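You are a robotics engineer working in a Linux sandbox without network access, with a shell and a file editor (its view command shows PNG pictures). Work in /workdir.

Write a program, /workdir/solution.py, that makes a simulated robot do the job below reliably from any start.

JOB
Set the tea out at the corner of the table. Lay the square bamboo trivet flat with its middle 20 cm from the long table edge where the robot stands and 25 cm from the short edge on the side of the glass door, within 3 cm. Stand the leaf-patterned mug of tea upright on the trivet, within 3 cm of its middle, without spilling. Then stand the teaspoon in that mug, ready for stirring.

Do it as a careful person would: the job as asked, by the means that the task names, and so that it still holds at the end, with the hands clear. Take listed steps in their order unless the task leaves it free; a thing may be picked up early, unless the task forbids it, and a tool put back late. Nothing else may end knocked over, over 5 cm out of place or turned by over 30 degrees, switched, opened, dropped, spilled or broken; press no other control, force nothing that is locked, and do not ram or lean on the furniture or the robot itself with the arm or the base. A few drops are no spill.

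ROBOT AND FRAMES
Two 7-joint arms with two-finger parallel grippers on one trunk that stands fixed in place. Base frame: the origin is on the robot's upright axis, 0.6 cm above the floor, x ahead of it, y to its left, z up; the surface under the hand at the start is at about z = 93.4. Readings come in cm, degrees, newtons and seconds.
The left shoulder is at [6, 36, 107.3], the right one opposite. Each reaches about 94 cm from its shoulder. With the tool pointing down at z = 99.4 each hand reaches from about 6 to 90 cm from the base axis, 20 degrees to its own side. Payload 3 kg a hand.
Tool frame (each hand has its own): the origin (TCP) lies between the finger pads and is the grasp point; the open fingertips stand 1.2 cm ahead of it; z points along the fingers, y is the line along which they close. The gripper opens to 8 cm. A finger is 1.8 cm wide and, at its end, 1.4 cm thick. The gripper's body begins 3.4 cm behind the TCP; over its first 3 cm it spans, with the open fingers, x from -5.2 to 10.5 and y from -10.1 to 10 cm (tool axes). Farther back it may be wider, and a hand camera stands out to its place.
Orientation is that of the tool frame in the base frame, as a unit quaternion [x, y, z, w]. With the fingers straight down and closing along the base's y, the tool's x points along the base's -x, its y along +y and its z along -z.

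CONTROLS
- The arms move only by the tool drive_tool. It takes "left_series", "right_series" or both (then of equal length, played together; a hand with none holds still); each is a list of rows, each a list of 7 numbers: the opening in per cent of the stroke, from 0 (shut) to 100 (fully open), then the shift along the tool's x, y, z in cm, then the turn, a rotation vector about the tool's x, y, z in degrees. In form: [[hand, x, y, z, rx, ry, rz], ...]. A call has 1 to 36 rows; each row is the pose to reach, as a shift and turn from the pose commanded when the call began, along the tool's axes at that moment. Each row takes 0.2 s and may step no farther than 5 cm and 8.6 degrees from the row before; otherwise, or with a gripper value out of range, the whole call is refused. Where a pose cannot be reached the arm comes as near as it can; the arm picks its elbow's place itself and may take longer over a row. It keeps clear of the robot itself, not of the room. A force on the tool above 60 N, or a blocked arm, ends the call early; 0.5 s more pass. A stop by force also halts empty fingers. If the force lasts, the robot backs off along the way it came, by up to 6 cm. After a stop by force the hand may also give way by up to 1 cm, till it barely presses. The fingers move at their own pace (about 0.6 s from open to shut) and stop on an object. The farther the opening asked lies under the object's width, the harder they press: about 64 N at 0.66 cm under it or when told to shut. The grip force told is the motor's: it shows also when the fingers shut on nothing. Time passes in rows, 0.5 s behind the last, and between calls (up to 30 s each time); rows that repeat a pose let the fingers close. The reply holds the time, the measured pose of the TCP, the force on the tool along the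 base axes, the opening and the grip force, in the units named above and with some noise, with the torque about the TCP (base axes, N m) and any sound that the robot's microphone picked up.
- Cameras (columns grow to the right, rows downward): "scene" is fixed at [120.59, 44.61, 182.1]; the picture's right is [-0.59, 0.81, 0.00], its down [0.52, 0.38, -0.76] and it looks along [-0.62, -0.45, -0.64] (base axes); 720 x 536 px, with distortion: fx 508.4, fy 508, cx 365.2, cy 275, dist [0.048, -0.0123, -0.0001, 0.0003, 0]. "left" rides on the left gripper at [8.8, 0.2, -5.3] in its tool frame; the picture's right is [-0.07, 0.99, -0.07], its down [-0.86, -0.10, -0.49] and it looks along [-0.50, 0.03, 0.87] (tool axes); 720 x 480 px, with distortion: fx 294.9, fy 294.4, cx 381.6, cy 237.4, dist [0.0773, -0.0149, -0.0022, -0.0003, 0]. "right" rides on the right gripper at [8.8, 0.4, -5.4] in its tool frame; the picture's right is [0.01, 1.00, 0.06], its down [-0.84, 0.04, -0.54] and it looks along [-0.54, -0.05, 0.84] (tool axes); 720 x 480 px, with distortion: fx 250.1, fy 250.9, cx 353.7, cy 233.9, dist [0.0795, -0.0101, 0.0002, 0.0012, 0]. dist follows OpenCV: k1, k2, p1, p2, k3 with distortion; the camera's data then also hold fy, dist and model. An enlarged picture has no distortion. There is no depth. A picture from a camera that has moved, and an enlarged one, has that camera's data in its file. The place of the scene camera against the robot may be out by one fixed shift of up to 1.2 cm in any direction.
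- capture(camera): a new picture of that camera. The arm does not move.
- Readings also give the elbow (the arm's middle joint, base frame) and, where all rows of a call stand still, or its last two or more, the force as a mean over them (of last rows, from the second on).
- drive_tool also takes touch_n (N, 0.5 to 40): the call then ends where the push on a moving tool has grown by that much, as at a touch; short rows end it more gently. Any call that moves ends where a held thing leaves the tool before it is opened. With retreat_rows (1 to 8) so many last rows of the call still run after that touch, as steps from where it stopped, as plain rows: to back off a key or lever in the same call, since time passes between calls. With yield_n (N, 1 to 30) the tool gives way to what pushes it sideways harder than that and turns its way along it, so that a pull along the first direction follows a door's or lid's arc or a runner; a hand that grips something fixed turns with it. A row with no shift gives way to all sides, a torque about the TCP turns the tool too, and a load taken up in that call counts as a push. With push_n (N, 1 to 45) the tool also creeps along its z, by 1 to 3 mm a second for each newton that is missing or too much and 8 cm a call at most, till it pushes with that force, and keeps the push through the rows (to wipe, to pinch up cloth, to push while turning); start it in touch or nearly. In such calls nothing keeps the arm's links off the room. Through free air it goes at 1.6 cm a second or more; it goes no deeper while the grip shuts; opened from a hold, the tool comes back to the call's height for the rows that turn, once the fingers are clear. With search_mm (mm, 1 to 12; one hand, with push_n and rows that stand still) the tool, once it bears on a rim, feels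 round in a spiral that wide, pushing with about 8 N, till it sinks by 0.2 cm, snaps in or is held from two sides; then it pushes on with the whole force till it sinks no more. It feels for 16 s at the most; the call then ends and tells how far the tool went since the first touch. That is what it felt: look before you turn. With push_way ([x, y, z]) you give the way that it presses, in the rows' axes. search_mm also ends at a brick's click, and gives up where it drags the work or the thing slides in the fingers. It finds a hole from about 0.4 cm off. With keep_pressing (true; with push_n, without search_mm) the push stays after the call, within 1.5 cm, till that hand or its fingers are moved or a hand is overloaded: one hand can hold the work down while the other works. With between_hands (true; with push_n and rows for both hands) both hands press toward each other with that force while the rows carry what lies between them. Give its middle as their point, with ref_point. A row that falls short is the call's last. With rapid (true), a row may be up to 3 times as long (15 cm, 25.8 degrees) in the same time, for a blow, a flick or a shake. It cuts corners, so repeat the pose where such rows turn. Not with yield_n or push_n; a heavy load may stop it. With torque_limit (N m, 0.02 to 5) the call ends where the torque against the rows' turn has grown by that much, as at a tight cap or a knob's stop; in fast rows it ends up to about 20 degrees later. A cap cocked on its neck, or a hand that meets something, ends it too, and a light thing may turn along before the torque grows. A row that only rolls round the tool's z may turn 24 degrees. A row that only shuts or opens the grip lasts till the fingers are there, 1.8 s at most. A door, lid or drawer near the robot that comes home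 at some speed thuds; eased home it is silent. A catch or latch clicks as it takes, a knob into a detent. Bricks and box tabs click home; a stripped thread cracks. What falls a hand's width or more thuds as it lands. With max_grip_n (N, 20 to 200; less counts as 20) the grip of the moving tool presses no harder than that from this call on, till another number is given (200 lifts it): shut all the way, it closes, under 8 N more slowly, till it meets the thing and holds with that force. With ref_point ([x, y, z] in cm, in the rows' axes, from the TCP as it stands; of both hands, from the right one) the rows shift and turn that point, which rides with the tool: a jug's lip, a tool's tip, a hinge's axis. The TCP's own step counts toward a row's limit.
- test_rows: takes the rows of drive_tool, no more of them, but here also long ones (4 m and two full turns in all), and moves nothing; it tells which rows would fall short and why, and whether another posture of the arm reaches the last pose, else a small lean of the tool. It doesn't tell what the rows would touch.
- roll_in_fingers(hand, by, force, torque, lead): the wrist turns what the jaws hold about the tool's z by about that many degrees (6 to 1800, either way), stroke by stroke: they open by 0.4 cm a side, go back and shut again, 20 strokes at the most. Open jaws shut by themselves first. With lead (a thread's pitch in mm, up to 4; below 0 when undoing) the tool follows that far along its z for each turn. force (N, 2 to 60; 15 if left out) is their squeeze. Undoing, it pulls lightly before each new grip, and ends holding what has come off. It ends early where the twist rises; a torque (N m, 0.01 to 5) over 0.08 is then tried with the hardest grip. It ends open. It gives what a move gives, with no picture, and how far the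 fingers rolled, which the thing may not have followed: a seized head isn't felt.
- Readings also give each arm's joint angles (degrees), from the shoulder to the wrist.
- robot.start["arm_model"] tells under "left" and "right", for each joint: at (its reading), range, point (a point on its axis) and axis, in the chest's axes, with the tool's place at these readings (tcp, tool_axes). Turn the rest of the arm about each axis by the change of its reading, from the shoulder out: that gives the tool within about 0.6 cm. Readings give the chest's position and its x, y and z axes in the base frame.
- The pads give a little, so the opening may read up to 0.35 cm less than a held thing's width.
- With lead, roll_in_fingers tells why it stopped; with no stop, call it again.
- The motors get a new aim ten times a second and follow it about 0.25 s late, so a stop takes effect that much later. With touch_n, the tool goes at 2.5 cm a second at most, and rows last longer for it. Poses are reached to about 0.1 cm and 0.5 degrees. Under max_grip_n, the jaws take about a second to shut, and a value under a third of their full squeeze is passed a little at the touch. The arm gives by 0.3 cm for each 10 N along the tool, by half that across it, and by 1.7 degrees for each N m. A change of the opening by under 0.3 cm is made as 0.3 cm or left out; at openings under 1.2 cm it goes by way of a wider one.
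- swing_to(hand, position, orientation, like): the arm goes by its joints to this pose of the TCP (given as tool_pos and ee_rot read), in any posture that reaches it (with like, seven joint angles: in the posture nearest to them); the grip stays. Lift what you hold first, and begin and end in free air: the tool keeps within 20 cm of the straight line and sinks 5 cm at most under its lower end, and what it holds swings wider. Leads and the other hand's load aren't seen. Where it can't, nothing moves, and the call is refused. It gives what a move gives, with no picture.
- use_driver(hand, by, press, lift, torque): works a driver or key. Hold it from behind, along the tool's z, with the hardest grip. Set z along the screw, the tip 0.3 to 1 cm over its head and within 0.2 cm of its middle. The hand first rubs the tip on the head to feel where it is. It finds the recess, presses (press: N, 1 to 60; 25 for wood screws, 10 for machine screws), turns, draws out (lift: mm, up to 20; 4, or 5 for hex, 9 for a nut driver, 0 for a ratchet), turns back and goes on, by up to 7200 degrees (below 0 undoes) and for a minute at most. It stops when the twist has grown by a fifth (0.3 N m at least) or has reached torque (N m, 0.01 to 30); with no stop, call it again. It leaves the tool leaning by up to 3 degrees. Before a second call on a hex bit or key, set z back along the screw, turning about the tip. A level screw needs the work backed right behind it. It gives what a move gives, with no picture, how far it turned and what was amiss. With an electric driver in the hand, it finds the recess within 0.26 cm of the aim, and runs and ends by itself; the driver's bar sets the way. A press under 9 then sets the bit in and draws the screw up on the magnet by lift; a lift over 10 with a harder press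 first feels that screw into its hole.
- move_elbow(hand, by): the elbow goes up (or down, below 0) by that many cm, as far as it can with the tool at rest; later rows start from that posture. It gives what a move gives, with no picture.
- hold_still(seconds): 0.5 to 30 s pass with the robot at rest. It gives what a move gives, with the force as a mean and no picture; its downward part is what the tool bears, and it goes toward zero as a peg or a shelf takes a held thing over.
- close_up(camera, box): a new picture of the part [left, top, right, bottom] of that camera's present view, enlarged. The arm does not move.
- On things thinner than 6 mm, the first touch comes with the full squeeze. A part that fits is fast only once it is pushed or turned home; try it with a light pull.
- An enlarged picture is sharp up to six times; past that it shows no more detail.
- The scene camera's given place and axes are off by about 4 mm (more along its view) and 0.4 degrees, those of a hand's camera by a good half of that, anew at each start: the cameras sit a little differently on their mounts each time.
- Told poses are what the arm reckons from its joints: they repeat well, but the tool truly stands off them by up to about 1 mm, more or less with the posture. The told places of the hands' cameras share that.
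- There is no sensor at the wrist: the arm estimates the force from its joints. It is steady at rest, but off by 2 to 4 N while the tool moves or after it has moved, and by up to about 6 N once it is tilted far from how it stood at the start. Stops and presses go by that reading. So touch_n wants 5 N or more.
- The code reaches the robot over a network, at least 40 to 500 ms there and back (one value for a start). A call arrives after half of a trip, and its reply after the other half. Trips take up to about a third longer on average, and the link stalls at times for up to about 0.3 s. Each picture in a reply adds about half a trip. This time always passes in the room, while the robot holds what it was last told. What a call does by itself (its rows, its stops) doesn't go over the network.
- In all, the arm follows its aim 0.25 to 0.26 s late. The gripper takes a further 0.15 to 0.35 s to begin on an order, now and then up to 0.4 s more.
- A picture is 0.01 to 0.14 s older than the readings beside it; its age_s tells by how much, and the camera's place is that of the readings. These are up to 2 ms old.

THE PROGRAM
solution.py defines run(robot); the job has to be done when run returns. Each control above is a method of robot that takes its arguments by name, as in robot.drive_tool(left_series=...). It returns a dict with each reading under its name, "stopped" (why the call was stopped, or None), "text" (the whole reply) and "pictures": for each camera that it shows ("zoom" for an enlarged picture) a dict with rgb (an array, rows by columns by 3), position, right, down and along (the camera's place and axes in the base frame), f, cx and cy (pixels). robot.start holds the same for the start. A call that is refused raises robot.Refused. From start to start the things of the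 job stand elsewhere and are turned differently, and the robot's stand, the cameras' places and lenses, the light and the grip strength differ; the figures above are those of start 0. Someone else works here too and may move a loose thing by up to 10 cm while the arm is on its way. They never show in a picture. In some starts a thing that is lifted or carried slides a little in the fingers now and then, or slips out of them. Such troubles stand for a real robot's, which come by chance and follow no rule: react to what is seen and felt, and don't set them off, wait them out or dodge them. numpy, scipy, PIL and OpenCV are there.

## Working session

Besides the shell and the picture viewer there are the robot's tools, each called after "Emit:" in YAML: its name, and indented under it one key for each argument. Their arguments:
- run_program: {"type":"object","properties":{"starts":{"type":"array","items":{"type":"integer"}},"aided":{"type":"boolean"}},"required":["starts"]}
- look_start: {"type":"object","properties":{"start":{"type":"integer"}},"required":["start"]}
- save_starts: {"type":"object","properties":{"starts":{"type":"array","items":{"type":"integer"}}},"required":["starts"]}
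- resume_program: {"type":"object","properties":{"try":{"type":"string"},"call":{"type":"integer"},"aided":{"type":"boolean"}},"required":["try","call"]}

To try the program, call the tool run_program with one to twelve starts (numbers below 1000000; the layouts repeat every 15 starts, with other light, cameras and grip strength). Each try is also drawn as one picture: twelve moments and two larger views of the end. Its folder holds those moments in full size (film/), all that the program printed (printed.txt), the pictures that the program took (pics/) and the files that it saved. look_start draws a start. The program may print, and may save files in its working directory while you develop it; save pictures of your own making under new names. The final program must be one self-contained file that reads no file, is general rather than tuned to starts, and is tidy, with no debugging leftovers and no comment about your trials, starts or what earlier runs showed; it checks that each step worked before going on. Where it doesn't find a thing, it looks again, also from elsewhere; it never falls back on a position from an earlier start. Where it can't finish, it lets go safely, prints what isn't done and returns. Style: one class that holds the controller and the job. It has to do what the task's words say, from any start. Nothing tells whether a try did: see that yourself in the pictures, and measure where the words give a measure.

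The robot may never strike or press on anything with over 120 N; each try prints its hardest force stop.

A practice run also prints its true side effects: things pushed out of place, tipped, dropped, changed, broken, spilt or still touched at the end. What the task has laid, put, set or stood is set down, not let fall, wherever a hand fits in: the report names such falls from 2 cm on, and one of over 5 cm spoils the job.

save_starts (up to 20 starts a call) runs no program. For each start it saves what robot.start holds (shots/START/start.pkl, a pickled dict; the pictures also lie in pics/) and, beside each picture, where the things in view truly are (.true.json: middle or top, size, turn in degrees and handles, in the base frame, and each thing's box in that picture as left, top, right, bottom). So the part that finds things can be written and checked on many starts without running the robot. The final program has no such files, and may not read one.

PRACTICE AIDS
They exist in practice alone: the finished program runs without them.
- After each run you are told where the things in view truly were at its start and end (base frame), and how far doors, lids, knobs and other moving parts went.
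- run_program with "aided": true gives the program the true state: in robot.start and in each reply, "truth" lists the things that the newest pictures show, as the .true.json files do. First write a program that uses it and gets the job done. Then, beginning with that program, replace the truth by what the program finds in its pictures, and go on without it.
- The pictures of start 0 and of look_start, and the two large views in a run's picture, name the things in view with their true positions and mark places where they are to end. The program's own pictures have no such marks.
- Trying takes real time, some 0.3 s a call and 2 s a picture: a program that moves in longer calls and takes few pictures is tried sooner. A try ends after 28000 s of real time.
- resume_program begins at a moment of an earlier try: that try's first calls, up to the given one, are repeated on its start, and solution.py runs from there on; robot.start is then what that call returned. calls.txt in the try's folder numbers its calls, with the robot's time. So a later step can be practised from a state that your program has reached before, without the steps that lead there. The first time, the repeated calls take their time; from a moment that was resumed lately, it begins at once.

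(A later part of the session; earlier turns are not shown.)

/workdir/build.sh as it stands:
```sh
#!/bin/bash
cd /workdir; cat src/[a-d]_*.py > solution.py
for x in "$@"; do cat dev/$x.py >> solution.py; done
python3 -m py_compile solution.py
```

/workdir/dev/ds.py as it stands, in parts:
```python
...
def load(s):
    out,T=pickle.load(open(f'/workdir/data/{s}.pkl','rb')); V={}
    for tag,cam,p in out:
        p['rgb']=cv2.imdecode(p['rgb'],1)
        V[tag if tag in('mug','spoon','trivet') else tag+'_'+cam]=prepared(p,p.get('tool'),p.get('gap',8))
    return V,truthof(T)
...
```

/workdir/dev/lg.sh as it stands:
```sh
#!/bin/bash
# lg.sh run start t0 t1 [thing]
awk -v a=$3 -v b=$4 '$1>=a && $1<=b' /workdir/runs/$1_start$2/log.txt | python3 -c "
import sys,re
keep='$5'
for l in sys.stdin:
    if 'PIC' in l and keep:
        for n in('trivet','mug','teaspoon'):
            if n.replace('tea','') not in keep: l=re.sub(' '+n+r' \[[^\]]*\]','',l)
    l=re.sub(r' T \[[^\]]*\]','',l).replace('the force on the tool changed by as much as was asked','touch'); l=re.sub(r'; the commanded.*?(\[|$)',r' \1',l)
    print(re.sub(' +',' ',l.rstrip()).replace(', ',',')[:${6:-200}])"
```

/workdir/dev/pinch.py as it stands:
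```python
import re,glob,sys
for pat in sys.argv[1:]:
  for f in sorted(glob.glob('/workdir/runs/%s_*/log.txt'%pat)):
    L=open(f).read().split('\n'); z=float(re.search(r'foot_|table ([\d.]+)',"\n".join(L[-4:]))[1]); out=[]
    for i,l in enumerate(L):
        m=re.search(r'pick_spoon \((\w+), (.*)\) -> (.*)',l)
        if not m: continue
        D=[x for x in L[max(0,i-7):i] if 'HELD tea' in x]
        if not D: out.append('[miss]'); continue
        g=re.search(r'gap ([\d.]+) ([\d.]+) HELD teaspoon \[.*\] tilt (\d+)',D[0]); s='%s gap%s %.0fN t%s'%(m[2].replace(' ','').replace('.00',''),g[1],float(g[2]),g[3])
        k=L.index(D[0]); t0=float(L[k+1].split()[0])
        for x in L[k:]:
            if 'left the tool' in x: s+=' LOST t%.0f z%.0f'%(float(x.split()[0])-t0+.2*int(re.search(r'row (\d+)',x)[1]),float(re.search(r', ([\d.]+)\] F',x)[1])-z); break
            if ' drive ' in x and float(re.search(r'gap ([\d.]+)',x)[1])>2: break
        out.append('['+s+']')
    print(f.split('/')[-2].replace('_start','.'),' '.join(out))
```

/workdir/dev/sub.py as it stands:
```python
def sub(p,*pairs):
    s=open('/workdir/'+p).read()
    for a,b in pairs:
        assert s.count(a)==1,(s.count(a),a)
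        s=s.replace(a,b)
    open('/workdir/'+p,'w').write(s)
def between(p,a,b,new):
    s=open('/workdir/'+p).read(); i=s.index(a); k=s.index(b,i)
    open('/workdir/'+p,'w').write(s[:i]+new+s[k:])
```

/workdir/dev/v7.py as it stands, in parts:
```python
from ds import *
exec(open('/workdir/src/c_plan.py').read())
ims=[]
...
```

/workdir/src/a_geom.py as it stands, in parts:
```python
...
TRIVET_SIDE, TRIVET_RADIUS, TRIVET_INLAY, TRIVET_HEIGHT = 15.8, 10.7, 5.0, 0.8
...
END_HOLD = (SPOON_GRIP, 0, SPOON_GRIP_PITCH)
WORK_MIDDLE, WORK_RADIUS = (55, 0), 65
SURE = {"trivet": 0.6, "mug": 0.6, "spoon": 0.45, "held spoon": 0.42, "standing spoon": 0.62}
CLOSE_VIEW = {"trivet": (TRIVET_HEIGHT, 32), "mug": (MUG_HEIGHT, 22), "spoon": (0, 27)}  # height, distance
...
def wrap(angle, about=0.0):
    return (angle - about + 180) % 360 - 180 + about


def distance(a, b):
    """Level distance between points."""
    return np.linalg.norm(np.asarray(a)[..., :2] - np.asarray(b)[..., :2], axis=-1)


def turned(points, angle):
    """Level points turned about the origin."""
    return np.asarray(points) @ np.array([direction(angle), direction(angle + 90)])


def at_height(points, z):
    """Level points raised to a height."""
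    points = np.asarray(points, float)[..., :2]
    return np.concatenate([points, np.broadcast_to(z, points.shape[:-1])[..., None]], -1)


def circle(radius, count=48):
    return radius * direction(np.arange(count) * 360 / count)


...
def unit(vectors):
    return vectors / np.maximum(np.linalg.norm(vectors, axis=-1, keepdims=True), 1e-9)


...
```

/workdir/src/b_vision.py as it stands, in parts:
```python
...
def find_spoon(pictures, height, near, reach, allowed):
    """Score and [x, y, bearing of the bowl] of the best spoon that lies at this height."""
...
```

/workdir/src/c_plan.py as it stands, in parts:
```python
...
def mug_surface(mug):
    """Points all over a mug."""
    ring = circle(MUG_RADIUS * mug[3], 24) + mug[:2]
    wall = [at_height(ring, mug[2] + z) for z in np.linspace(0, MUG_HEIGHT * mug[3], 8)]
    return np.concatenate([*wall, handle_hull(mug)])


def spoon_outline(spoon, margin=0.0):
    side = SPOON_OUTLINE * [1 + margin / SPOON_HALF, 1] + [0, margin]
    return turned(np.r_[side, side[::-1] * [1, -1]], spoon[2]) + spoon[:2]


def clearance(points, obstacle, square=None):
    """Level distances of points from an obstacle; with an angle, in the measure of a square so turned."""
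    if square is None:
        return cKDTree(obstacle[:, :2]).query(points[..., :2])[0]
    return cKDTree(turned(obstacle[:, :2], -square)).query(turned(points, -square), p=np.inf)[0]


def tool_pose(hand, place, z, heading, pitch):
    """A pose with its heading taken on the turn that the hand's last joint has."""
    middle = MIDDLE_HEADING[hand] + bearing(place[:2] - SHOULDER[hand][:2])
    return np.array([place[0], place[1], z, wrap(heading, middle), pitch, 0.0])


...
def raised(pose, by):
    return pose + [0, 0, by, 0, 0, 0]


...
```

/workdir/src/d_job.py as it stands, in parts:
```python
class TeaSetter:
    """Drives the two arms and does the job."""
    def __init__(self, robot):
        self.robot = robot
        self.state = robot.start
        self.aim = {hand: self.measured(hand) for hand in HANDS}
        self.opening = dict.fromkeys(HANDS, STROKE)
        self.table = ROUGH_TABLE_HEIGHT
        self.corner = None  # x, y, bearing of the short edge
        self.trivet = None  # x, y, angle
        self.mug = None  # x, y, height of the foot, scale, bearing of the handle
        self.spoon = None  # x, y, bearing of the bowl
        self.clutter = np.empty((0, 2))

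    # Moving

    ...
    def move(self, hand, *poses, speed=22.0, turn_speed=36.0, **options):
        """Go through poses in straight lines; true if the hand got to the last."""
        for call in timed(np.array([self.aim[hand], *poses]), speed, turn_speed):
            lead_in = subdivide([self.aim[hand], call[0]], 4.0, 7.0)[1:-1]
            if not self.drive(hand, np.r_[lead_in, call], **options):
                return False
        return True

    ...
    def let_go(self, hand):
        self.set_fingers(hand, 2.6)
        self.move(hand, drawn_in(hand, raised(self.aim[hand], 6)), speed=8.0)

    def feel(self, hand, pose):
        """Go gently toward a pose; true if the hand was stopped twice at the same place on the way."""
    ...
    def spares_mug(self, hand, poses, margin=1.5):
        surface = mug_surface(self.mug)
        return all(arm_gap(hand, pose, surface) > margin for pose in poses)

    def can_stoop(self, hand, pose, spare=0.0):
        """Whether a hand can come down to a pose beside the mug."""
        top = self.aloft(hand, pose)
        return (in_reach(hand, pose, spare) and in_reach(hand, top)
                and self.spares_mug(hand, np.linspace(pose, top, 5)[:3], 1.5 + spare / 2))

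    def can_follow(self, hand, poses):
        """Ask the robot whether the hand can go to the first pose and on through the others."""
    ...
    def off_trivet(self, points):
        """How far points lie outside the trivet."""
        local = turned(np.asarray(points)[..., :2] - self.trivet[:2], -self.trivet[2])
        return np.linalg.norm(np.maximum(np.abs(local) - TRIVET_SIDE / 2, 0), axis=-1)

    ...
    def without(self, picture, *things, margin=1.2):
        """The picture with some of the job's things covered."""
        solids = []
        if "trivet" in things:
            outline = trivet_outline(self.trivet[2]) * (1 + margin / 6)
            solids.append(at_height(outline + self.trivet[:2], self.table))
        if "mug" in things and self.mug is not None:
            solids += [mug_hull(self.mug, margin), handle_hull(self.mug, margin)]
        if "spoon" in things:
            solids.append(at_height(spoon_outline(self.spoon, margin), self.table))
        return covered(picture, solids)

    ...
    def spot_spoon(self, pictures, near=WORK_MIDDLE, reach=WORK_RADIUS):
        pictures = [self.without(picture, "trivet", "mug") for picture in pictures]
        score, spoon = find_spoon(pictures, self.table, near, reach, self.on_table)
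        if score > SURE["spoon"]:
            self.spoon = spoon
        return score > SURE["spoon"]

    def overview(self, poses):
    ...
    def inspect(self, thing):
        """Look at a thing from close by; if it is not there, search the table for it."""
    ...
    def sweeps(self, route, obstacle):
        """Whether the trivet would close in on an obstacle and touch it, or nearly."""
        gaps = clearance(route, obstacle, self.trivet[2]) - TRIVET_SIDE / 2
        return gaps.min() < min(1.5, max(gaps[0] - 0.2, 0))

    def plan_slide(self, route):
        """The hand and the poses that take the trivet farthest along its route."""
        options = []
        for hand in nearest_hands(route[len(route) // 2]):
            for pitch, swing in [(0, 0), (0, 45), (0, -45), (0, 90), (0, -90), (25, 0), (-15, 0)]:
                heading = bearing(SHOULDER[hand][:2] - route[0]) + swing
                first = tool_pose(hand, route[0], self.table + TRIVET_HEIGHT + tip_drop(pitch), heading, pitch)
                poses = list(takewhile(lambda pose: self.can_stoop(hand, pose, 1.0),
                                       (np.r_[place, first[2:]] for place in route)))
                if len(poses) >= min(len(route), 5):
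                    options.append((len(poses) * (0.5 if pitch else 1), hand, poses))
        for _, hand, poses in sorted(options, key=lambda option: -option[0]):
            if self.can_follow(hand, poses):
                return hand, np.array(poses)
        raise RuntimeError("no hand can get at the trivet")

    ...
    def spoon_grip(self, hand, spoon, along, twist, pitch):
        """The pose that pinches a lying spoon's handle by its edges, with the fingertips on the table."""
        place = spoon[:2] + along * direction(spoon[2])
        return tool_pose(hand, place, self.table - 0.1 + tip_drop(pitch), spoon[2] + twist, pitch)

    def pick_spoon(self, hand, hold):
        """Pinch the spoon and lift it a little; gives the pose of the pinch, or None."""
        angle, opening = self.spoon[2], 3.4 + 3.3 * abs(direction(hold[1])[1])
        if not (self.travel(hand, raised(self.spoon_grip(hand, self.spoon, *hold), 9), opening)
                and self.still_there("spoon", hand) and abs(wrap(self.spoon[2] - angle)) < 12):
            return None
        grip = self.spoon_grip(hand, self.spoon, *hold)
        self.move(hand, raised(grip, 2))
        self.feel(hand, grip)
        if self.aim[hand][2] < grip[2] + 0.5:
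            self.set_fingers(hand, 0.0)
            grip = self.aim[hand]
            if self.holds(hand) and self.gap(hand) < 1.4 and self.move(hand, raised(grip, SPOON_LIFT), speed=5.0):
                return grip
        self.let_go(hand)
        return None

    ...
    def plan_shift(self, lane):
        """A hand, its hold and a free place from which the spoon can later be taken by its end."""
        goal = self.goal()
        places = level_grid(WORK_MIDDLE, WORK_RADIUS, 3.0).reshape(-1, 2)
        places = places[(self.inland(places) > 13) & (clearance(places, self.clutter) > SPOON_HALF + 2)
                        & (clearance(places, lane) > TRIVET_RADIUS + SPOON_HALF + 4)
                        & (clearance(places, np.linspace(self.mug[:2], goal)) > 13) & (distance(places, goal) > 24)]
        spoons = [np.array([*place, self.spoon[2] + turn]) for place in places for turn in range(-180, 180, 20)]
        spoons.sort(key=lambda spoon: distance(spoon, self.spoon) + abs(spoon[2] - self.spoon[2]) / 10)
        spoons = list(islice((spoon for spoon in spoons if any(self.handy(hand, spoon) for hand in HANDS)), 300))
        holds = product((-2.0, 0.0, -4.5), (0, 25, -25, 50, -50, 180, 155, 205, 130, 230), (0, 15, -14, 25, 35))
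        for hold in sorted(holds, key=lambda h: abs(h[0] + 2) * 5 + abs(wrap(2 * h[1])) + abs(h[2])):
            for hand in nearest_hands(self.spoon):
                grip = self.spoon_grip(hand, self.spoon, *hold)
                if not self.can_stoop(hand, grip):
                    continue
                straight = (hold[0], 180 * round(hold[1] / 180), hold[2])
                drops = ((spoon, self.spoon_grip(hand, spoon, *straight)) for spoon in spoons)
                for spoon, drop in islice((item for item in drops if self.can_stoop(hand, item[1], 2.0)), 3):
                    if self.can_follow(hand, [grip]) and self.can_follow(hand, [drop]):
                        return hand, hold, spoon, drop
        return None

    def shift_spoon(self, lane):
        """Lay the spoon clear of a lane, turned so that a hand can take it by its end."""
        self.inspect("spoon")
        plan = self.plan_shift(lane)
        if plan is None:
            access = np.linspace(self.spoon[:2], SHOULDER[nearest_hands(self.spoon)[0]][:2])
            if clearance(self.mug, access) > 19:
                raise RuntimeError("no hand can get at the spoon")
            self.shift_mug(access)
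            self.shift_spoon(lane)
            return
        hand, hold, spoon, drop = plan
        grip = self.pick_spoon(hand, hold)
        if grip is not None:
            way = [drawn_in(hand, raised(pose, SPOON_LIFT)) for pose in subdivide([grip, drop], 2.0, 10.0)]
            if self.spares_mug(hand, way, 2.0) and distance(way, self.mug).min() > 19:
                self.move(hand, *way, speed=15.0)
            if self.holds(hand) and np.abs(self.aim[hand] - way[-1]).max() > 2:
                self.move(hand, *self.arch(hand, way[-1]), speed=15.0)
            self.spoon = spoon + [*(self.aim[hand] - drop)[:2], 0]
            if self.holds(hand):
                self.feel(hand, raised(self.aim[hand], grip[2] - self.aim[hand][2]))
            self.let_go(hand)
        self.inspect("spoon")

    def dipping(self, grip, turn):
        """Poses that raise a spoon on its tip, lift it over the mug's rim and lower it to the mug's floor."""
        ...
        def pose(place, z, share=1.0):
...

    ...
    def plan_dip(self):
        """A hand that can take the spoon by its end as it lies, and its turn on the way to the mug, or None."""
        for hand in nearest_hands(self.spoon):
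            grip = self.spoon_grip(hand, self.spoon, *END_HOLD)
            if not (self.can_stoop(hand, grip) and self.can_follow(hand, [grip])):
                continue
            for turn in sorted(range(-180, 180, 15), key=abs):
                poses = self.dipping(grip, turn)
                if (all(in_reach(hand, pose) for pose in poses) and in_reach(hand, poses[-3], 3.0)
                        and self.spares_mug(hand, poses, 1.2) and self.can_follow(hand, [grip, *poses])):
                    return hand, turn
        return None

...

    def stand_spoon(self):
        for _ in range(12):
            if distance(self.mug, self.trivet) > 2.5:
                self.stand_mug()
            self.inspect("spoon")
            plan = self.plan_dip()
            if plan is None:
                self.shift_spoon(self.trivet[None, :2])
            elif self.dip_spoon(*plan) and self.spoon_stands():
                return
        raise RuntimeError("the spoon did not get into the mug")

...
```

View /workdir/pics/a.png

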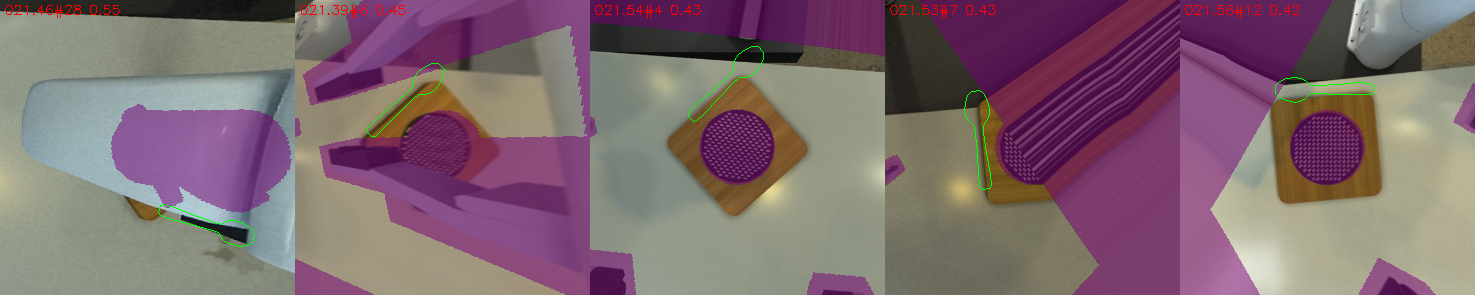

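```bash
cd /workdir/dev && python3 - <<'E'
from sub import *
sub('src/a_geom.py',('''SURE = {"trivet": 0.6, "mug": 0.6, "spoon": 0.45, "held spoon": 0.42, "standing spoon": 0.62}''',
'''SURE = {"trivet": 0.6, "mug": 0.6, "spoon": 0.48, "held spoon": 0.42, "standing spoon": 0.62}'''))
sub('src/c_plan.py',('''def tool_pose(''','''def closes_in(gaps):
    """Whether the gaps along a way shrink to a touch, or nearly."""
    return gaps.min() < min(1.5, max(gaps[0] - 0.2, 0))


def tool_pose('''))
sub('src/d_job.py',
('''        if "mug" in things and self.mug is not None:
''','''        if "inlay" in things:
            solids.append(at_height(circle(TRIVET_INLAY + margin) + self.trivet[:2], self.table + TRIVET_HEIGHT))
        if "mug" in things and self.mug is not None:
'''),
('''        pictures = [self.without(picture, "trivet", "mug") for picture in pictures]
        score, spoon = find_spoon(pictures, self.table, near, reach, self.on_table)
        if score > SURE["spoon"]:
            self.spoon = spoon
        return score > SURE["spoon"]
''','''        for part, margin in (("trivet", 1.2), ("inlay", 0.4)):
            views = [self.without(picture, part, "mug", margin=margin) for picture in pictures]
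            score, spoon = find_spoon(views, self.table, near, reach, self.on_table)
            if score > SURE["spoon"]:
                self.spoon = spoon
                return True
        return False
'''),
('''        gaps = clearance(route, obstacle, self.trivet[2]) - TRIVET_SIDE / 2
        return gaps.min() < min(1.5, max(gaps[0] - 0.2, 0))
''','''        return closes_in(clearance(route, obstacle, self.trivet[2]) - TRIVET_SIDE / 2)
'''),
('''    def pick_spoon(self, hand, hold):''','''    def spoon_at_trivet(self):
        return self.off_trivet(spoon_outline(self.spoon)).min() < 2.5

    def pick_spoon(self, hand, hold):'''),
('''        if self.aim[hand][2] < grip[2] + 0.5:
''','''        if self.aim[hand][2] < grip[2] + 0.5 + TRIVET_HEIGHT * self.spoon_at_trivet():
'''),
('''        for hold in sorted(holds, key=lambda h: abs(h[0] + 2) * 5 + abs(wrap(2 * h[1])) + abs(h[2])):
''','''        best = 0.0 if self.spoon_at_trivet() else -2.0
        for hold in sorted(holds, key=lambda h: abs(h[0] - best) * 5 + abs(wrap(2 * h[1])) + abs(h[2])):
'''),
('''            if self.spares_mug(hand, way, 2.0) and distance(way, self.mug).min() > 19:
''','''            outlines = [pose[:2] + turned(spoon_outline(spoon, 0.5) - drop[:2], pose[3] - drop[3]) for pose in way]
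            if self.spares_mug(hand, way) and not closes_in(clearance(np.array(outlines), mug_surface(self.mug)).min(1)):
'''),
('''                self.feel(hand, raised(self.aim[hand], grip[2] - self.aim[hand][2]))
            self.let_go(hand)
        self.inspect("spoon")''','''                self.feel(hand, raised(self.aim[hand], drop[2] - self.aim[hand][2]))
            self.let_go(hand)
        self.inspect("spoon")'''),
('''            plan = self.plan_dip()
''','''            plan = None if self.spoon_at_trivet() else self.plan_dip()
'''))
E
cat > dropper.py <<'E'

# ---- development only: let the spoon fall near the mug on the first dip
_dip=TeaSetter.dip_spoon; _dropped=[]
def _dip2(self,hand,turn):
    if _dropped: return _dip(self,hand,turn)
    grip=self.pick_spoon(hand,END_HOLD)
    if grip is None: return False
    _dropped.append(1)
    *way,inside,down=self.dipping(grip,turn)
    r=np.random.default_rng(int(self.state['clock']*100))
    way[-1]=way[-1]+np.r_[unit((way[-2]-way[-1])[:2])*r.uniform(6,14),0,0,0,0]
    self.move(hand,*way,speed=12.0,turn_speed=25.0)
    self.spoon[:2]=self.aim[hand][:2]; self.let_go(hand)
    return distance(self.spoon,self.mug)<12
TeaSetter.dip_spoon=_dip2
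E
cd .. && ./build.sh logwrap dropper
```

```text
(no output)
```

Emit:
run_program:
  starts: [57,46,52,55,58,59,60,51]
  aided: true

```text
start 57: the program ran to its end; ended at 263 s after 133 calls; force stops 0; side effects: none; picture: runs/022_start57/film.png
truly, at the start (base frame, cm): bamboo trivet middle [53.2, 46.8, 93.9], turned 164.0 degrees; table's near right corner top [34.9, -15.5, 93.5], turned -85.0 degrees; leaf-patterned mug middle [80.6, 6.0, 98.5], turned -104.0 degrees; bamboo trivet top [53.2, 46.8, 94.2], turned 166.0 degrees; teaspoon middle [60.9, -4.1, 94.2], turned 119.0 degrees; leaf mug top [80.2, 4.4, 94.1], turned -104.0 degrees; paper napkin middle [66.1, 28.4, 93.5], its own corners [[54.7, 35.1, 93.6], [54.2, 22.7, 93.5], [77.4, 21.7, 93.5], [77.9, 34.2, 93.5]], 100% lying open
truly, at the end (base frame, cm): bamboo trivet middle [41.6, -20.4, 93.9], turned 164.0 degrees; table's near right corner top [34.9, -15.5, 93.5], turned -85.0 degrees; leaf-patterned mug middle [41.9, -18.8, 99.3], turned -102.0 degrees; bamboo trivet top [41.6, -20.4, 94.2], turned 166.0 degrees; teaspoon middle [43.6, -22.1, 101.6], turned 124.0 degrees; leaf mug top [41.6, -20.5, 94.9], turned -102.0 degrees
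truly, parts that move: near cable flap turns from 0 (shut) to 100 (open) degrees: -0 at the start, -0 to -0 on the way, -0 at the end; far cable flap turns from 0 (shut) to 100 (open) degrees: -0 at the start, -0 to -0 on the way, -0 at the end

start 46: the program ran to its end; ended at 220 s after 118 calls; force stops 0; side effects: none; picture: runs/022_start46/film.png
truly, at the start (base frame, cm): bamboo trivet middle [54.9, 15.9, 94.9], turned 36.0 degrees; table's near right corner top [36.4, -2.1, 94.5], turned -93.0 degrees; leaf-patterned mug middle [76.3, -18.0, 99.5], turned -80.0 degrees; bamboo trivet top [54.9, 15.9, 95.2], turned 38.0 degrees; teaspoon middle [76.2, 4.3, 95.2], turned -147.0 degrees; leaf mug top [76.6, -19.6, 95.1], turned -80.0 degrees; paper napkin middle [72.7, 37.6, 94.5], its own corners [[62.3, 45.7, 94.6], [60.3, 33.4, 94.5], [83.1, 29.5, 94.5], [85.2, 41.9, 94.5]], 100% lying open
truly, at the end (base frame, cm): bamboo trivet middle [42.0, -7.3, 94.9], turned 35.0 degrees; table's near right corner top [36.4, -2.1, 94.5], turned -93.0 degrees; leaf-patterned mug middle [41.5, -5.9, 100.3], turned -79.0 degrees; bamboo trivet top [42.0, -7.3, 95.2], turned 37.0 degrees; teaspoon middle [42.5, -7.5, 101.7], turned -152.0 degrees; leaf mug top [41.8, -7.5, 95.9], turned -79.0 degrees

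start 52: the program ran to its end; ended at 228 s after 118 calls; force stops 0; side effects: none; picture: runs/022_start52/film.png
truly, at the start (base frame, cm): bamboo trivet middle [32.1, 42.7, 93.6], turned 177.0 degrees; table's near right corner top [33.5, -22.9, 93.2], turned -89.0 degrees; leaf-patterned mug middle [57.4, -38.4, 98.2], turned -90.0 degrees; bamboo trivet top [32.1, 42.7, 94.0], turned 179.0 degrees; teaspoon middle [28.7, -15.1, 93.9], turned -92.0 degrees; paper napkin middle [67.4, 19.0, 93.3], its own corners [[56.5, 26.4, 93.4], [55.2, 14.0, 93.3], [78.2, 11.5, 93.3], [79.6, 23.9, 93.3]], 100% lying open
truly, at the end (base frame, cm): bamboo trivet middle [39.3, -28.2, 93.6], turned 177.0 degrees; table's near right corner top [33.5, -22.9, 93.2], turned -89.0 degrees; leaf-patterned mug middle [39.3, -26.9, 99.0], turned -91.0 degrees; teaspoon middle [39.4, -27.9, 100.5], turned -84.0 degrees

start 55: the program ran to its end; ended at 243 s after 131 calls; force stops 0; side effects: none; picture: runs/022_start55/film.png
truly, at the start (base frame, cm): bamboo trivet middle [36.1, 44.5, 93.8], turned -93.0 degrees; table's near right corner top [36.7, -21.8, 93.4], turned -94.0 degrees; leaf-patterned mug middle [78.5, -44.6, 98.4], turned -84.0 degrees; bamboo trivet top [36.1, 44.5, 94.1], turned -91.0 degrees; teaspoon middle [28.3, -16.9, 94.1], turned -80.0 degrees; paper napkin middle [74.0, 17.0, 93.4], its own corners [[63.8, 25.3, 93.6], [61.4, 13.1, 93.4], [84.2, 8.7, 93.4], [86.6, 20.9, 93.4]], 100% lying open
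truly, at the end (base frame, cm): bamboo trivet middle [42.4, -27.3, 93.8], turned -93.0 degrees; table's near right corner top [36.7, -21.8, 93.4], turned -94.0 degrees; leaf-patterned mug middle [42.5, -25.6, 99.2], turned -91.0 degrees; teaspoon middle [41.1, -25.6, 101.1], turned -36.0 degrees

start 58: the program ran to its end; ended at 375 s after 200 calls; force stops 0; side effects: none; picture: runs/022_start58/film.png
truly, at the start (base frame, cm): bamboo trivet middle [39.8, 24.3, 94.1], turned 152.0 degrees; table's near right corner top [41.8, -23.0, 93.7], turned -93.0 degrees; leaf-patterned mug middle [64.7, -26.4, 98.7], turned -93.0 degrees; bamboo trivet top [39.8, 24.3, 94.4], turned 154.0 degrees; teaspoon middle [78.2, -15.8, 94.4], turned -150.0 degrees; paper napkin middle [78.6, 16.3, 93.7], its own corners [[68.3, 24.5, 93.8], [66.1, 12.2, 93.7], [88.9, 8.1, 93.7], [91.1, 20.4, 93.7]], 100% lying open
truly, at the end (base frame, cm): bamboo trivet middle [47.8, -28.7, 94.1], turned 152.0 degrees; table's near right corner top [41.8, -23.0, 93.7], turned -93.0 degrees; leaf-patterned mug middle [48.3, -27.4, 99.5], turned -96.0 degrees; teaspoon middle [57.0, -32.7, 94.8], turned 116.0 degrees
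Not done: standing the spoon in the mug, confirming that all is in place (the spoon did not get into the mug).

start 59: the program ran to its end; ended at 233 s after 119 calls; force stops 0; side effects: none; picture: runs/022_start59/film.png
truly, at the start (base frame, cm): bamboo trivet middle [52.8, 39.5, 94.3], turned 115.0 degrees; table's near right corner top [36.4, -20.7, 93.9], turned -96.0 degrees; leaf-patterned mug middle [71.3, -37.7, 98.9], turned -81.0 degrees; bamboo trivet top [52.8, 39.5, 94.7], turned 117.0 degrees; teaspoon middle [60.6, -8.9, 94.6], turned -4.0 degrees; leaf mug top [71.5, -39.4, 94.5], turned -81.0 degrees; paper napkin middle [75.1, 16.7, 94.0], its own corners [[65.2, 25.4, 94.1], [62.4, 13.3, 94.0], [85.0, 8.0, 94.0], [87.8, 20.2, 94.0]], 100% lying open
truly, at the end (base frame, cm): bamboo trivet middle [42.1, -26.3, 94.3], turned 114.0 degrees; table's near right corner top [36.4, -20.7, 93.9], turned -96.0 degrees; leaf-patterned mug middle [41.8, -25.0, 99.7], turned -80.0 degrees; bamboo trivet top [42.1, -26.3, 94.7], turned 116.0 degrees; teaspoon middle [41.5, -26.4, 101.1], turned -41.0 degrees; leaf mug top [42.1, -26.6, 95.3], turned -80.0 degrees

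start 60: the program ran to its end; ended at 436 s after 230 calls; force stops 1, the hardest at 60 N; side effects: none; picture: runs/022_start60/film.png
truly, at the start (base frame, cm): bamboo trivet middle [37.4, 38.7, 93.8], turned -72.0 degrees; table's near right corner top [35.4, -18.7, 93.4], turned -89.0 degrees; leaf-patterned mug middle [92.3, -36.7, 98.4], turned -95.0 degrees; bamboo trivet top [37.4, 38.7, 94.1], turned -70.0 degrees; teaspoon middle [65.8, 4.0, 94.1], turned 149.0 degrees; leaf mug top [92.2, -38.4, 94.0], turned -95.0 degrees; paper napkin middle [69.0, 23.4, 93.5], its own corners [[58.0, 30.8, 93.6], [56.8, 18.3, 93.5], [79.9, 16.0, 93.4], [81.1, 28.5, 93.4]], 100% lying open
truly, at the end (base frame, cm): bamboo trivet middle [41.4, -23.4, 93.8], turned -71.0 degrees; table's near right corner top [35.4, -18.7, 93.4], turned -89.0 degrees; leaf-patterned mug middle [41.6, -21.6, 99.2], turned -98.0 degrees; teaspoon middle [40.8, -25.3, 101.1], turned 80.0 degrees

start 51: the program ran to its end; ended at 249 s after 127 calls; force stops 1, the hardest at 60 N; side effects: none; picture: runs/022_start51/film.png
truly, at the start (base frame, cm): bamboo trivet middle [48.6, 45.7, 94.8], turned -91.0 degrees; leaf-patterned mug middle [52.1, -19.9, 99.5], turned -89.0 degrees; bamboo trivet top [48.6, 45.7, 95.2], turned -89.0 degrees; teaspoon middle [64.3, 0.2, 95.2], turned 96.0 degrees; paper napkin middle [73.8, 43.0, 94.5], its own corners [[63.9, 51.7, 94.6], [61.1, 39.5, 94.5], [83.7, 34.3, 94.5], [86.5, 46.4, 94.5]], 100% lying open
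truly, at the end (base frame, cm): bamboo trivet middle [41.2, -0.3, 94.8], turned -91.0 degrees; table's near right corner top [35.1, 5.5, 94.4], turned -96.0 degrees; leaf-patterned mug middle [41.8, 1.6, 100.3], turned -95.0 degrees; teaspoon middle [42.3, -0.2, 101.7], turned 158.0 degrees
```

```bash
cd /workdir && python3 dev/ev.py 022; python3 dev/pinch.py 022 | grep "022.5[78]\|022.60"; for s in 60 51; do grep -B7 -A4 "STOP.*above\|STOP.*60" runs/022_start$s/log.txt | sed 's/T \[[^]]*\]//; s/\[.stops so far[^]]*\]//' | tr -s ' ' | cut -c1-260 | head -14; echo; done
```

```text
46 slide_trivet carry_mug shift_spoon dip:True
51 [52.8 : the force on the tool passed i] slide_trivet slide_trivet carry_mug {151.4 ['heard: thud', 'stops so far: 1, the hardest at 60 N']} shift_spoon dip:True
52 shift_spoon slide_trivet carry_mug dip:True
55 shift_spoon slide_trivet carry_mug dip:True
57 slide_trivet carry_mug shift_spoon dip:True
58 slide_trivet carry_mug shift_spoon MOVED(spoon@202.6 MISS@202.6 shift_spoon MOVED(spoon@220.6 MISS@220.6 shift_spoon MOVED(spoon@238.7 MISS@238.7 shift_spoon MOVED(spoon@256.5 MISS@256.5 shift_spoon MOVED(spoon@274.4 MISS@274.4 shift_spoon MOVED(spoon@292.4 MISS@292.4 shift_spoon MOVED(spoon@310.6 MISS@310.6 shift_spoon MOVED(spoon@328.8 MISS@328.8 shift_spoon MOVED(spoon@347.2 MISS@347.2 shift_spoon MOVED(spoon@365.5 MISS@365.5 shift_spoon
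59 AT_HAND@54.1 slide_trivet slide_trivet carry_mug dip:True
60 AT_HAND@55.9 slide_trivet [73.8  the force on the tool passed it] slide_trivet slide_trivet carry_mug shift_spoon {222.6 ['heard: thud', 'stops so far: 1, the hardest at 60 N']} carry_mug shift_mug shift_spoon shift_spoon carry_mug dip:True
022.57 [(-4.90,0,35) gap0.74 63N t2] [(0,0,0) gap0.43 63N t9] [(-4.90,0,35) gap0.74 63N t13]
022.58 [(-2,0,0) gap0.64 30N t0] [(-4.90,0,35) gap0.76 30N t0] [miss] [miss] [miss] [miss] [miss] [miss] [miss] [miss] [miss] [miss]
022.60 [(-2,0,0) gap0.62 45N t2] [(-4.90,0,35) gap0.74 45N t0] [(0,0,0) gap0.55 45N t176] [(-4.90,0,35) gap0.92 45N t176]
 67.8 #33 drive l [42.72, 35.68, 95.44] F [2.1, -2.3, 1.7] gap 8.0 0.2 ['touch_n'] STOP stopped in row 9 (left hand): the force on the tool changed by as much as was asked; the commanded pose now li 
 70.5 #34 drive l [42.72, 35.68, 95.44] F [2.4, -2.3, 0.4] gap 8.0 0.1 ['touch_n'] STOP stopped in row 3 (left hand): the force on the tool changed by as much as was asked; the commanded pose now li 
 72.0 feel (left, [ 42.7 35.7 94.84 179.53 0. 0. ]) -> True
 72.0 #35 PIC10 left at_hand trivet [43.0, 35.7, 93.8, -71.0, 0.0, 93.4, 94.2] mug [92.2, -38.4, 98.4, -95.0, 0.0, 93.4, 103.4] teaspoon [65.8, 4.0, 94.1, 149.0, 0.0, 93.4, 94.8]
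 72.0 find_trivet -> (0.65, [43. 35.7 20. ])
 72.0 at_hand (left, <function _wrap.<locals>.g at , [42.7 36. 20. ], 93.44) -> True
 72.0 #36 drive l [42.72, 35.68, 95.43] F [-2.5, -1.6, 14.8] gap 8.0 0.1 ['push_n', 'push_way'] 
 73.8 #37 drive l [42.74, 35.64, 95.43] F [1.3, -3.0, -0.5] gap 8.0 0.0 ['push_n', 'push_way'] STOP stopped in row 2 (left hand): the force on the tool passed its limit at 60 N (the readings are from after the 
 75.0 #38 drive l [42.66, 35.63, 99.44] F [1.4, -4.3, -1.1] gap 8.0 0.1 
 76.8 slide_trivet (arr(67, 2)) -> None
 76.8 #39 drive l [49.14, 35.97, 118.3] F [-1.7, -3.0, -0.9] gap 8.0 0.0 
 79.1 #40 PIC11 left close_views trivet [43.1, 35.7, 93.8, -71.0, 0.0, 93.4, 94.2] mug [92.2, -38.4, 98.4, -95.0, 0.0, 93.4, 103.4] teaspoon [65.8, 4.0, 94.1, 149.0, 0.0, 93.4, 94.8]
 79.1 find_trivet -> (0.93, [42.74 35.64 20. ])
 79.1 plan_slide (arr(66, 2)) -> (left, arr(66, 6))

 47.2 #19 drive l [48.47, 45.6, 96.48] F [1.7, -0.9, 2.5] gap 8.02 0.0 ['touch_n'] STOP stopped in row 9 (left hand): the force on the tool changed by as much as was asked; the commanded pose now li 
 49.7 #20 drive l [48.47, 45.6, 96.48] F [1.1, -1.0, 0.0] gap 8.02 0.0 ['touch_n'] STOP stopped in row 4 (left hand): the force on the tool changed by as much as was asked; the commanded pose now li 
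 51.1 feel (left, [ 48.4 45.6 95.91 192.76 0. 0. ]) -> True
 51.1 #21 PIC6 left at_hand trivet [48.6, 45.7, 94.8, -91.0, 0.0, 94.4, 95.2] mug [52.2, -21.6, 99.5, -89.0, 0.0, 94.4, 104.5] teaspoon [64.3, 0.2, 95.2, 96.0, 0.0, 94.4, 95.9]
 51.1 find_trivet -> (0.64, [48.4 45.6 0. ])
 51.1 at_hand (left, <function _wrap.<locals>.g at , [48.4 45.6 0. ], 94.51) -> True
 51.1 #22 drive l [48.48, 45.6, 96.47] F [-3.6, -1.6, 12.3] gap 8.02 0.1 ['push_n', 'push_way'] 
 52.8 #23 drive l [37.77, 23.48, 96.5] F [-0.9, -0.2, -0.6] gap 8.02 0.0 ['push_n', 'push_way'] STOP stopped in row 18 (left hand): the force on the tool passed its limit at 60 N (the readings are from after the 
 57.5 #24 drive l [37.73, 23.52, 100.53] F [1.9, -0.8, -0.9] gap 8.02 0.0 
 59.1 slide_trivet (arr(51, 2)) -> None
 59.1 #25 drive l [43.8, 21.09, 119.23] F [2.4, 1.7, 1.0] gap 8.02 0.1 
 62.0 #26 PIC7 left close_views trivet [37.9, 23.7, 94.8, -91.0, 0.0, 94.4, 95.2] mug [52.2, -21.6, 99.5, -89.0, 0.0, 94.4, 104.5] teaspoon [64.3, 0.2, 95.2, 96.0, 0.0, 94.4, 95.9]
 62.0 find_trivet -> (0.94, [37.77 23.78 0. ])
 62.0 plan_slide (arr(28, 2)) -> (left, arr(28, 6))
```

```bash
cd /workdir && dev/lg.sh 022 58 160 300 teaspoon 170 | cut -c1-170 | head -70
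```

```text
 161.8 #86 drive l [51.55,-23.72,117.86] F [-1.4,0.2,-1.6] gap 2.56 0.1 ['heard: thud']
 163.4 #87 drive l [51.52,-23.73,123.88] F [0.6,0.1,-2.2] gap 2.56 0.0
 165.2 #88 drive l [36.0,47.97,128.08] F [0.5,-0.9,0.4] gap 2.56 0.1
 169.7 #89 drive r [54.82,-28.16,117.7] F [-0.2,-2.8,-0.1] gap 8.0 0.2
 172.2 #90 PIC22 right close_views teaspoon [57.0,-32.7,94.8,116.0,13.0,93.4,96.2]
 172.2 find_mug -> (0.98,[ 48.42 -29.29 0.99])
 172.2 find_handle -> 82
 172.2 #91 drive r [54.89,-28.25,117.72] F [-0.6,-3.1,-0.1] gap 8.0 0.1
 173.8 #92 PIC23 right close_views teaspoon [57.0,-32.7,94.8,116.0,13.0,93.4,96.2]
 173.8 find_standing_spoon -> 0.40
 173.8 #93 drive r [36.0,-48.03,128.06] F [0.3,-0.4,-1.6] gap 8.0 0.0
 176.4 #94 drive l [46.2,-25.77,118.49] F [-1.3,-1.4,-0.7] gap 7.96 0.0
 181.8 #95 PIC24 left close_views teaspoon [57.0,-32.7,94.8,116.0,13.0,93.4,96.2]
 181.8 find_standing_spoon -> 0.41
 181.8 #96 drive l [35.87,48.05,127.97] F [-1.2,-0.2,0.4] gap 7.96 0.1
 186.7 #97 drive r [57.93,-21.99,113.74] F [-1.1,-2.6,-3.2] gap 8.0 0.1
 189.5 #98 PIC25 right close_views teaspoon [57.0,-32.7,94.8,116.0,13.0,93.4,96.2]
 189.5 find_spoon -> (0.16,[ 55.45 -36.68 244.96])
 189.5 find_spoon -> (0.61,[ 56.99 -32.47 118.15])
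 189.5 #99 drive r [63.5,-32.08,113.72] F [-0.1,-0.5,-1.1] gap 8.0 0.0
 192.2 #100 PIC26 right close_views teaspoon [57.0,-32.7,94.8,116.0,13.0,93.4,96.2]
 192.2 find_spoon -> (0.21,[ 59.05 -42.51 264.69])
 192.2 find_spoon -> (0.64,[ 57.04 -32.74 118.39])
 192.2 #101 drive r [63.53,-32.36,113.74] F [-1.3,-0.7,-0.9] gap 8.0 0.1
 194.4 #102 PIC27 right close_views teaspoon [57.0,-32.7,94.8,116.0,13.0,93.4,96.2]
 194.4 find_spoon -> (0.21,[ 59.08 -42.51 264.63])
 194.4 find_spoon -> (0.63,[ 57.05 -32.73 118.51])
 194.4 plan_shift ([ 48.1 -29.01]) -> (right,(-4.50,180,-14),[ 46. -3. 158.51],[ 50.19 -4.65 95. 338.51 -14. 0. ])
 194.4 #105 drive r [59.18,-36.68,103.94] F [-1.6,-2.7,-1.8] gap 3.44 0.0
 202.6 #106 PIC28 right still_there teaspoon [57.0,-32.7,94.8,116.0,13.0,93.4,96.2]
 202.6 find_spoon -> (0.08,[ 59.2 -40.18 85.46])
 202.6 find_spoon -> (0.55,[ 56.27 -30.82 114.58])
 202.6 still_there (spoon,right) -> False
 202.6 pick_spoon (right,(-4.50,180,-14)) -> None
 202.6 #107 drive r [62.72,-30.09,113.73] F [-0.6,-0.1,0.1] gap 7.96 0.0
 208.4 #108 PIC29 right close_views teaspoon [57.0,-32.7,94.8,116.0,13.0,93.4,96.2]
 208.4 find_spoon -> (0.23,[ 58.52 -41.5 264.28])
 208.4 find_spoon -> (0.63,[ 57.1 -32.77 118.29])
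 208.4 shift_spoon ([ 48.1 -29.01]) -> None
 208.4 #109 drive r [63.61,-32.37,113.71] F [-0.1,-1.7,-1.2] gap 7.96 0.0
 210.6 #110 PIC30 right close_views teaspoon [57.0,-32.7,94.8,116.0,13.0,93.4,96.2]
 210.6 find_spoon -> (0.21,[ 59.13 -42.53 265.37])
 210.6 find_spoon -> (0.63,[ 57.07 -32.75 118.32])
 210.6 #111 drive r [63.6,-32.35,113.7] F [-0.1,-1.6,-1.2] gap 7.96 0.2
 212.7 #112 PIC31 right close_views teaspoon [57.0,-32.7,94.8,116.0,13.0,93.4,96.2]
 212.7 find_spoon -> (0.20,[ 59.12 -42.54 265.77])
 212.7 find_spoon -> (0.63,[ 57.05 -32.73 118.22])
 212.7 plan_shift ([ 48.1 -29.01]) -> (right,(-4.50,180,-14),[ 46. -3. 158.22],[ 50.18 -4.67 95. 338.22 -14. 0. ])
 212.7 #115 drive r [59.13,-36.72,103.96] F [-0.8,0.1,-1.3] gap 3.42 0.0
 220.6 #116 PIC32 right still_there teaspoon [57.0,-32.7,94.8,116.0,13.0,93.4,96.2]
 220.6 find_spoon -> (0.11,[ 59.67 -38.06 103.29])
 220.6 find_spoon -> (0.57,[ 56.37 -30.99 115.19])
 220.6 still_there (spoon,right) -> False
 220.6 pick_spoon (right,(-4.50,180,-14)) -> None
 220.6 #117 drive r [62.86,-30.34,113.78] F [-0.8,-2.2,-0.7] gap 7.96 0.1
 226.4 #118 PIC33 right close_views teaspoon [57.0,-32.7,94.8,116.0,13.0,93.4,96.2]
 226.4 find_spoon -> (0.22,[ 58.53 -41.57 264.19])
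 226.4 find_spoon -> (0.63,[ 57.05 -32.73 118.24])
 226.4 shift_spoon ([ 48.1 -29.01]) -> None
 226.4 #119 drive r [63.49,-32.27,113.72] F [0.5,0.6,0.1] gap 7.96 0.1
 228.6 #120 PIC34 right close_views teaspoon [57.0,-32.7,94.8,116.0,13.0,93.4,96.2]
 228.6 find_spoon -> (0.20,[ 59.22 -42.57 265.3 ])
 228.6 find_spoon -> (0.63,[ 57.07 -32.78 118.28])
 228.6 #121 drive r [63.59,-32.34,113.72] F [0.5,0.0,-0.2] gap 7.96 0.1
 230.8 #122 PIC35 right close_views teaspoon [57.0,-32.7,94.8,116.0,13.0,93.4,96.2]
 230.8 find_spoon -> (0.21,[ 59.16 -42.56 265.99])
 230.8 find_spoon -> (0.63,[ 57.06 -32.78 118.64])
 230.8 plan_shift ([ 48.1 -29.01]) -> (right,(-4.50,180,-14),[ 46. -3. 158.64],[ 50.19 -4.64 95. 338.64 -14. 0. ])
 230.8 #125 drive r [59.2,-36.81,103.97] F [-0.3,-0.6,0.3] gap 3.36 0.1
 238.7 #126 PIC36 right still_there teaspoon [57.0,-32.7,94.8,116.0,13.0,93.4,96.2]
```

```bash
cd /workdir && ls runs/022_start60; sed -n 35,39p runs/022_start60/calls.txt | cut -c1-400; python3 - <<'E'
import pickle
for r,n in (('022_start60',37),('022_start51',23),('017_start44',None),('012_start32',None)):
    import re,os
    L=open(f'/workdir/runs/{r}/log.txt').read().split('\n')
    l=[x for x in L if 'passed its limit' in x][0]; print(r,re.sub(' +',' ',l)[:230])
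    n=int(re.search(r'#(\d+)',l)[1])
    if os.path.exists(f'/workdir/runs/{r}/arm.pkl'):
        for a in pickle.load(open(f'/workdir/runs/{r}/arm.pkl','rb')):
            if n-1<=a[0]<=n: print('   ',a[0],a[2],a[4],a[5])
E
grep -h "push_n" runs/02[0-2]_*/log.txt | grep -o "F \[[^]]*\]" | awk -F'[][,]' '{print int($4/2)*2}' | sort -n | uniq -c | tr '\n' ';'; for s in 59 60; do grep -B6 "at_hand.*False" runs/022_start$s/log.txt | sed 's/T \[[^]]*\]//; s/mug \[.*//' | tr -s ' ' | cut -c1-150; done
```

```text
arm.pkl
calls.txt
film
film.png
log.txt
pics
pics.pkl
printed.txt
solution.py
35 72.2 s capture
36 73.8 s drive_tool
37 75.0 s drive_tool
38 76.8 s drive_tool
39 79.1 s drive_tool
022_start60  73.8 #37 drive l [42.74, 35.64, 95.43] F [1.3, -3.0, -0.5] T [0.01, 0.03, -0.05] gap 8.0 0.0 ['push_n', 'push_way'] STOP stopped in row 2 (left hand): the force on the tool passed its limit at 60 N (the readings are from after th
    36 [42.72, 35.68, 95.43] [2.6, 36.89, 139.81] [4.5, -20.7, -4.4, 159.9, -2.4, 40.7, 1.6]
    37 [42.74, 35.64, 95.43] [2.6, 36.89, 139.81] [4.6, -20.7, -4.3, 159.7, -2.4, 41.0, 1.7]
022_start51  52.8 #23 drive l [37.77, 23.48, 96.5] F [-0.9, -0.2, -0.6] T [0.13, 0.31, -0.09] gap 8.02 0.0 ['push_n', 'push_way'] STOP stopped in row 18 (left hand): the force on the tool passed its limit at 60 N (the readings are from after 
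    22 [48.48, 45.6, 96.47] [8.49, 37.09, 139.8] [-7.5, -10.0, -5.3, 147.4, -1.4, 42.4, 0.9]
    23 [37.77, 23.48, 96.5] [-1.99, 35.31, 139.02] [9.1, -28.1, 13.7, 163.4, 9.2, 44.4, 27.3]
017_start44  50.7 #23 drive l [52.98, 38.99, 96.0] F [-1.2, -1.7, -0.7] T [0.14, -0.17, 0.1] gap 7.99 0.0 ['push_n', 'push_way'] STOP stopped in row 3 (left hand): the force on the tool passed its limit at 60 N (the readings are from after th
    23 [52.98, 38.99, 96.0] [12.2, 36.7, 139.4] [5.6, -3.7, -9.3, 140.9, -1.0, 42.9, 0.7]
012_start32  52.8 #26 drive l [37.79, 36.92, 95.26] F [-0.6, -0.4, 0.9] T [0.01, -0.1, 0.12] gap 8.01 0.1 STOP stopped in row 2 (left hand): the force on the tool passed its limit at 60 N (the readings are from after the ['stops so far: 1, th
    25 [37.84, 36.93, 95.25] [-3.01, 37.08, 138.68] [2.4, -30.7, -4.8, 168.2, -3.7, 42.2, 13.2]
    26 [37.79, 36.92, 95.26] [-3.11, 37.11, 138.69] [2.4, -30.8, -4.9, 168.2, -3.7, 42.5, 13.1]
      2 0;      1 8;     25 10;     32 12;     36 14;     10 16; 47.7 #19 drive l [52.88, 39.04, 98.0] F [-0.9, 0.1, 0.8] gap 8.0 0.1 
 49.9 #20 drive l [52.84, 38.97, 95.92] F [0.9, -1.6, 2.3] gap 8.0 0.0 ['touch_n'] STOP stopped in row 10 (left hand): the force on the tool changed b
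 52.6 #21 drive l [52.92, 39.04, 95.93] F [-0.3, -1.6, 2.4] gap 8.0 0.1 ['touch_n'] STOP stopped in row 4 (left hand): the force on the tool changed b
 54.1 feel (left, [ 52.9 39. 95.37 183.66 0. 0. ]) -> True
 54.1 #22 PIC6 left at_hand trivet [47.3, 42.9, 94.3, 114.0, 0.0, 93.9, 94.7] 
 54.1 find_trivet -> (0.58, [46.9 42.6 25. ])
 54.1 at_hand (left, <function _wrap.<locals>.g at , [52.9 39.3 25. ], 93.97) -> False
 49.5 #20 drive l [37.3, 38.71, 97.64] F [1.1, -2.8, 0.1] gap 8.0 0.1 
 51.8 #21 drive l [37.3, 38.72, 95.67] F [0.2, -4.1, 0.0] gap 8.0 0.1 ['touch_n'] STOP stopped in row 9 (left hand): the force on the tool changed by 
 54.4 #22 drive l [37.3, 38.72, 95.65] F [1.0, -3.1, -0.2] gap 8.0 0.1 ['touch_n'] STOP stopped in row 3 (left hand): the force on the tool changed by
 55.9 feel (left, [ 37.3 38.7 95.11 184.93 25. 0. ]) -> True
 55.9 #23 PIC6 left at_hand trivet [43.0, 35.7, 93.8, -71.0, 0.0, 93.4, 94.2] 
 55.9 find_trivet -> (0.44, [42.7 35.4 20. ])
 55.9 at_hand (left, <function _wrap.<locals>.g at , [37.3 38.7 20. ], 93.44) -> False
```

```bash
cd /workdir/dev && python3 - <<'E'
from sub import *
sub('src/d_job.py',
('''        self.clutter = np.empty((0, 2))
''','''        self.clutter = np.empty((0, 2))
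        self.pinches = []  # hand, hold and the spoon's place at each attempt to pick it up
'''),
('''[(0, 0), (0, 45), (0, -45), (0, 90), (0, -90), (25, 0), (-15, 0)]''','''[(6, 0), (6, 45), (6, -45), (6, 90), (6, -90), (-6, 0), (25, 0), (-15, 0)]'''),
('''(0.5 if pitch else 1)''','''(1 if abs(pitch) < 10 else 0.5)'''),
('''    def pick_spoon(self, hand, hold):
        """Pinch the spoon and lift it a little; gives the pose of the pinch, or None."""
''','''    def worth_trying(self, hand, hold):
        """Whether a hand can come down to a hold that has not yet failed twice where the spoon lies."""
        failures = sum(tried == (hand, hold) and distance(spoon, self.spoon) < 1.0 for tried, spoon in self.pinches)
        return failures < 2 and self.can_stoop(hand, self.spoon_grip(hand, self.spoon, *hold))

    def pick_spoon(self, hand, hold):
        """Pinch the spoon and lift it a little; gives the pose of the pinch, or None."""
        self.pinches.append(((hand, hold), self.spoon.copy()))
'''),
('''                if not self.can_stoop(hand, grip):
                    continue
                straight''','''                if not self.worth_trying(hand, hold):
                    continue
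                straight'''),
('''            if not (self.can_stoop(hand, grip) and self.can_follow(hand, [grip])):''','''            if not (self.worth_trying(hand, END_HOLD) and self.can_follow(hand, [grip])):'''),
('''    def stand_spoon(self):
        for _ in range(12):''','''    def stand_spoon(self):
        for _ in range(20):'''))
E
cd .. && ./build.sh logwrap dropper
```

```text
(no output)
```

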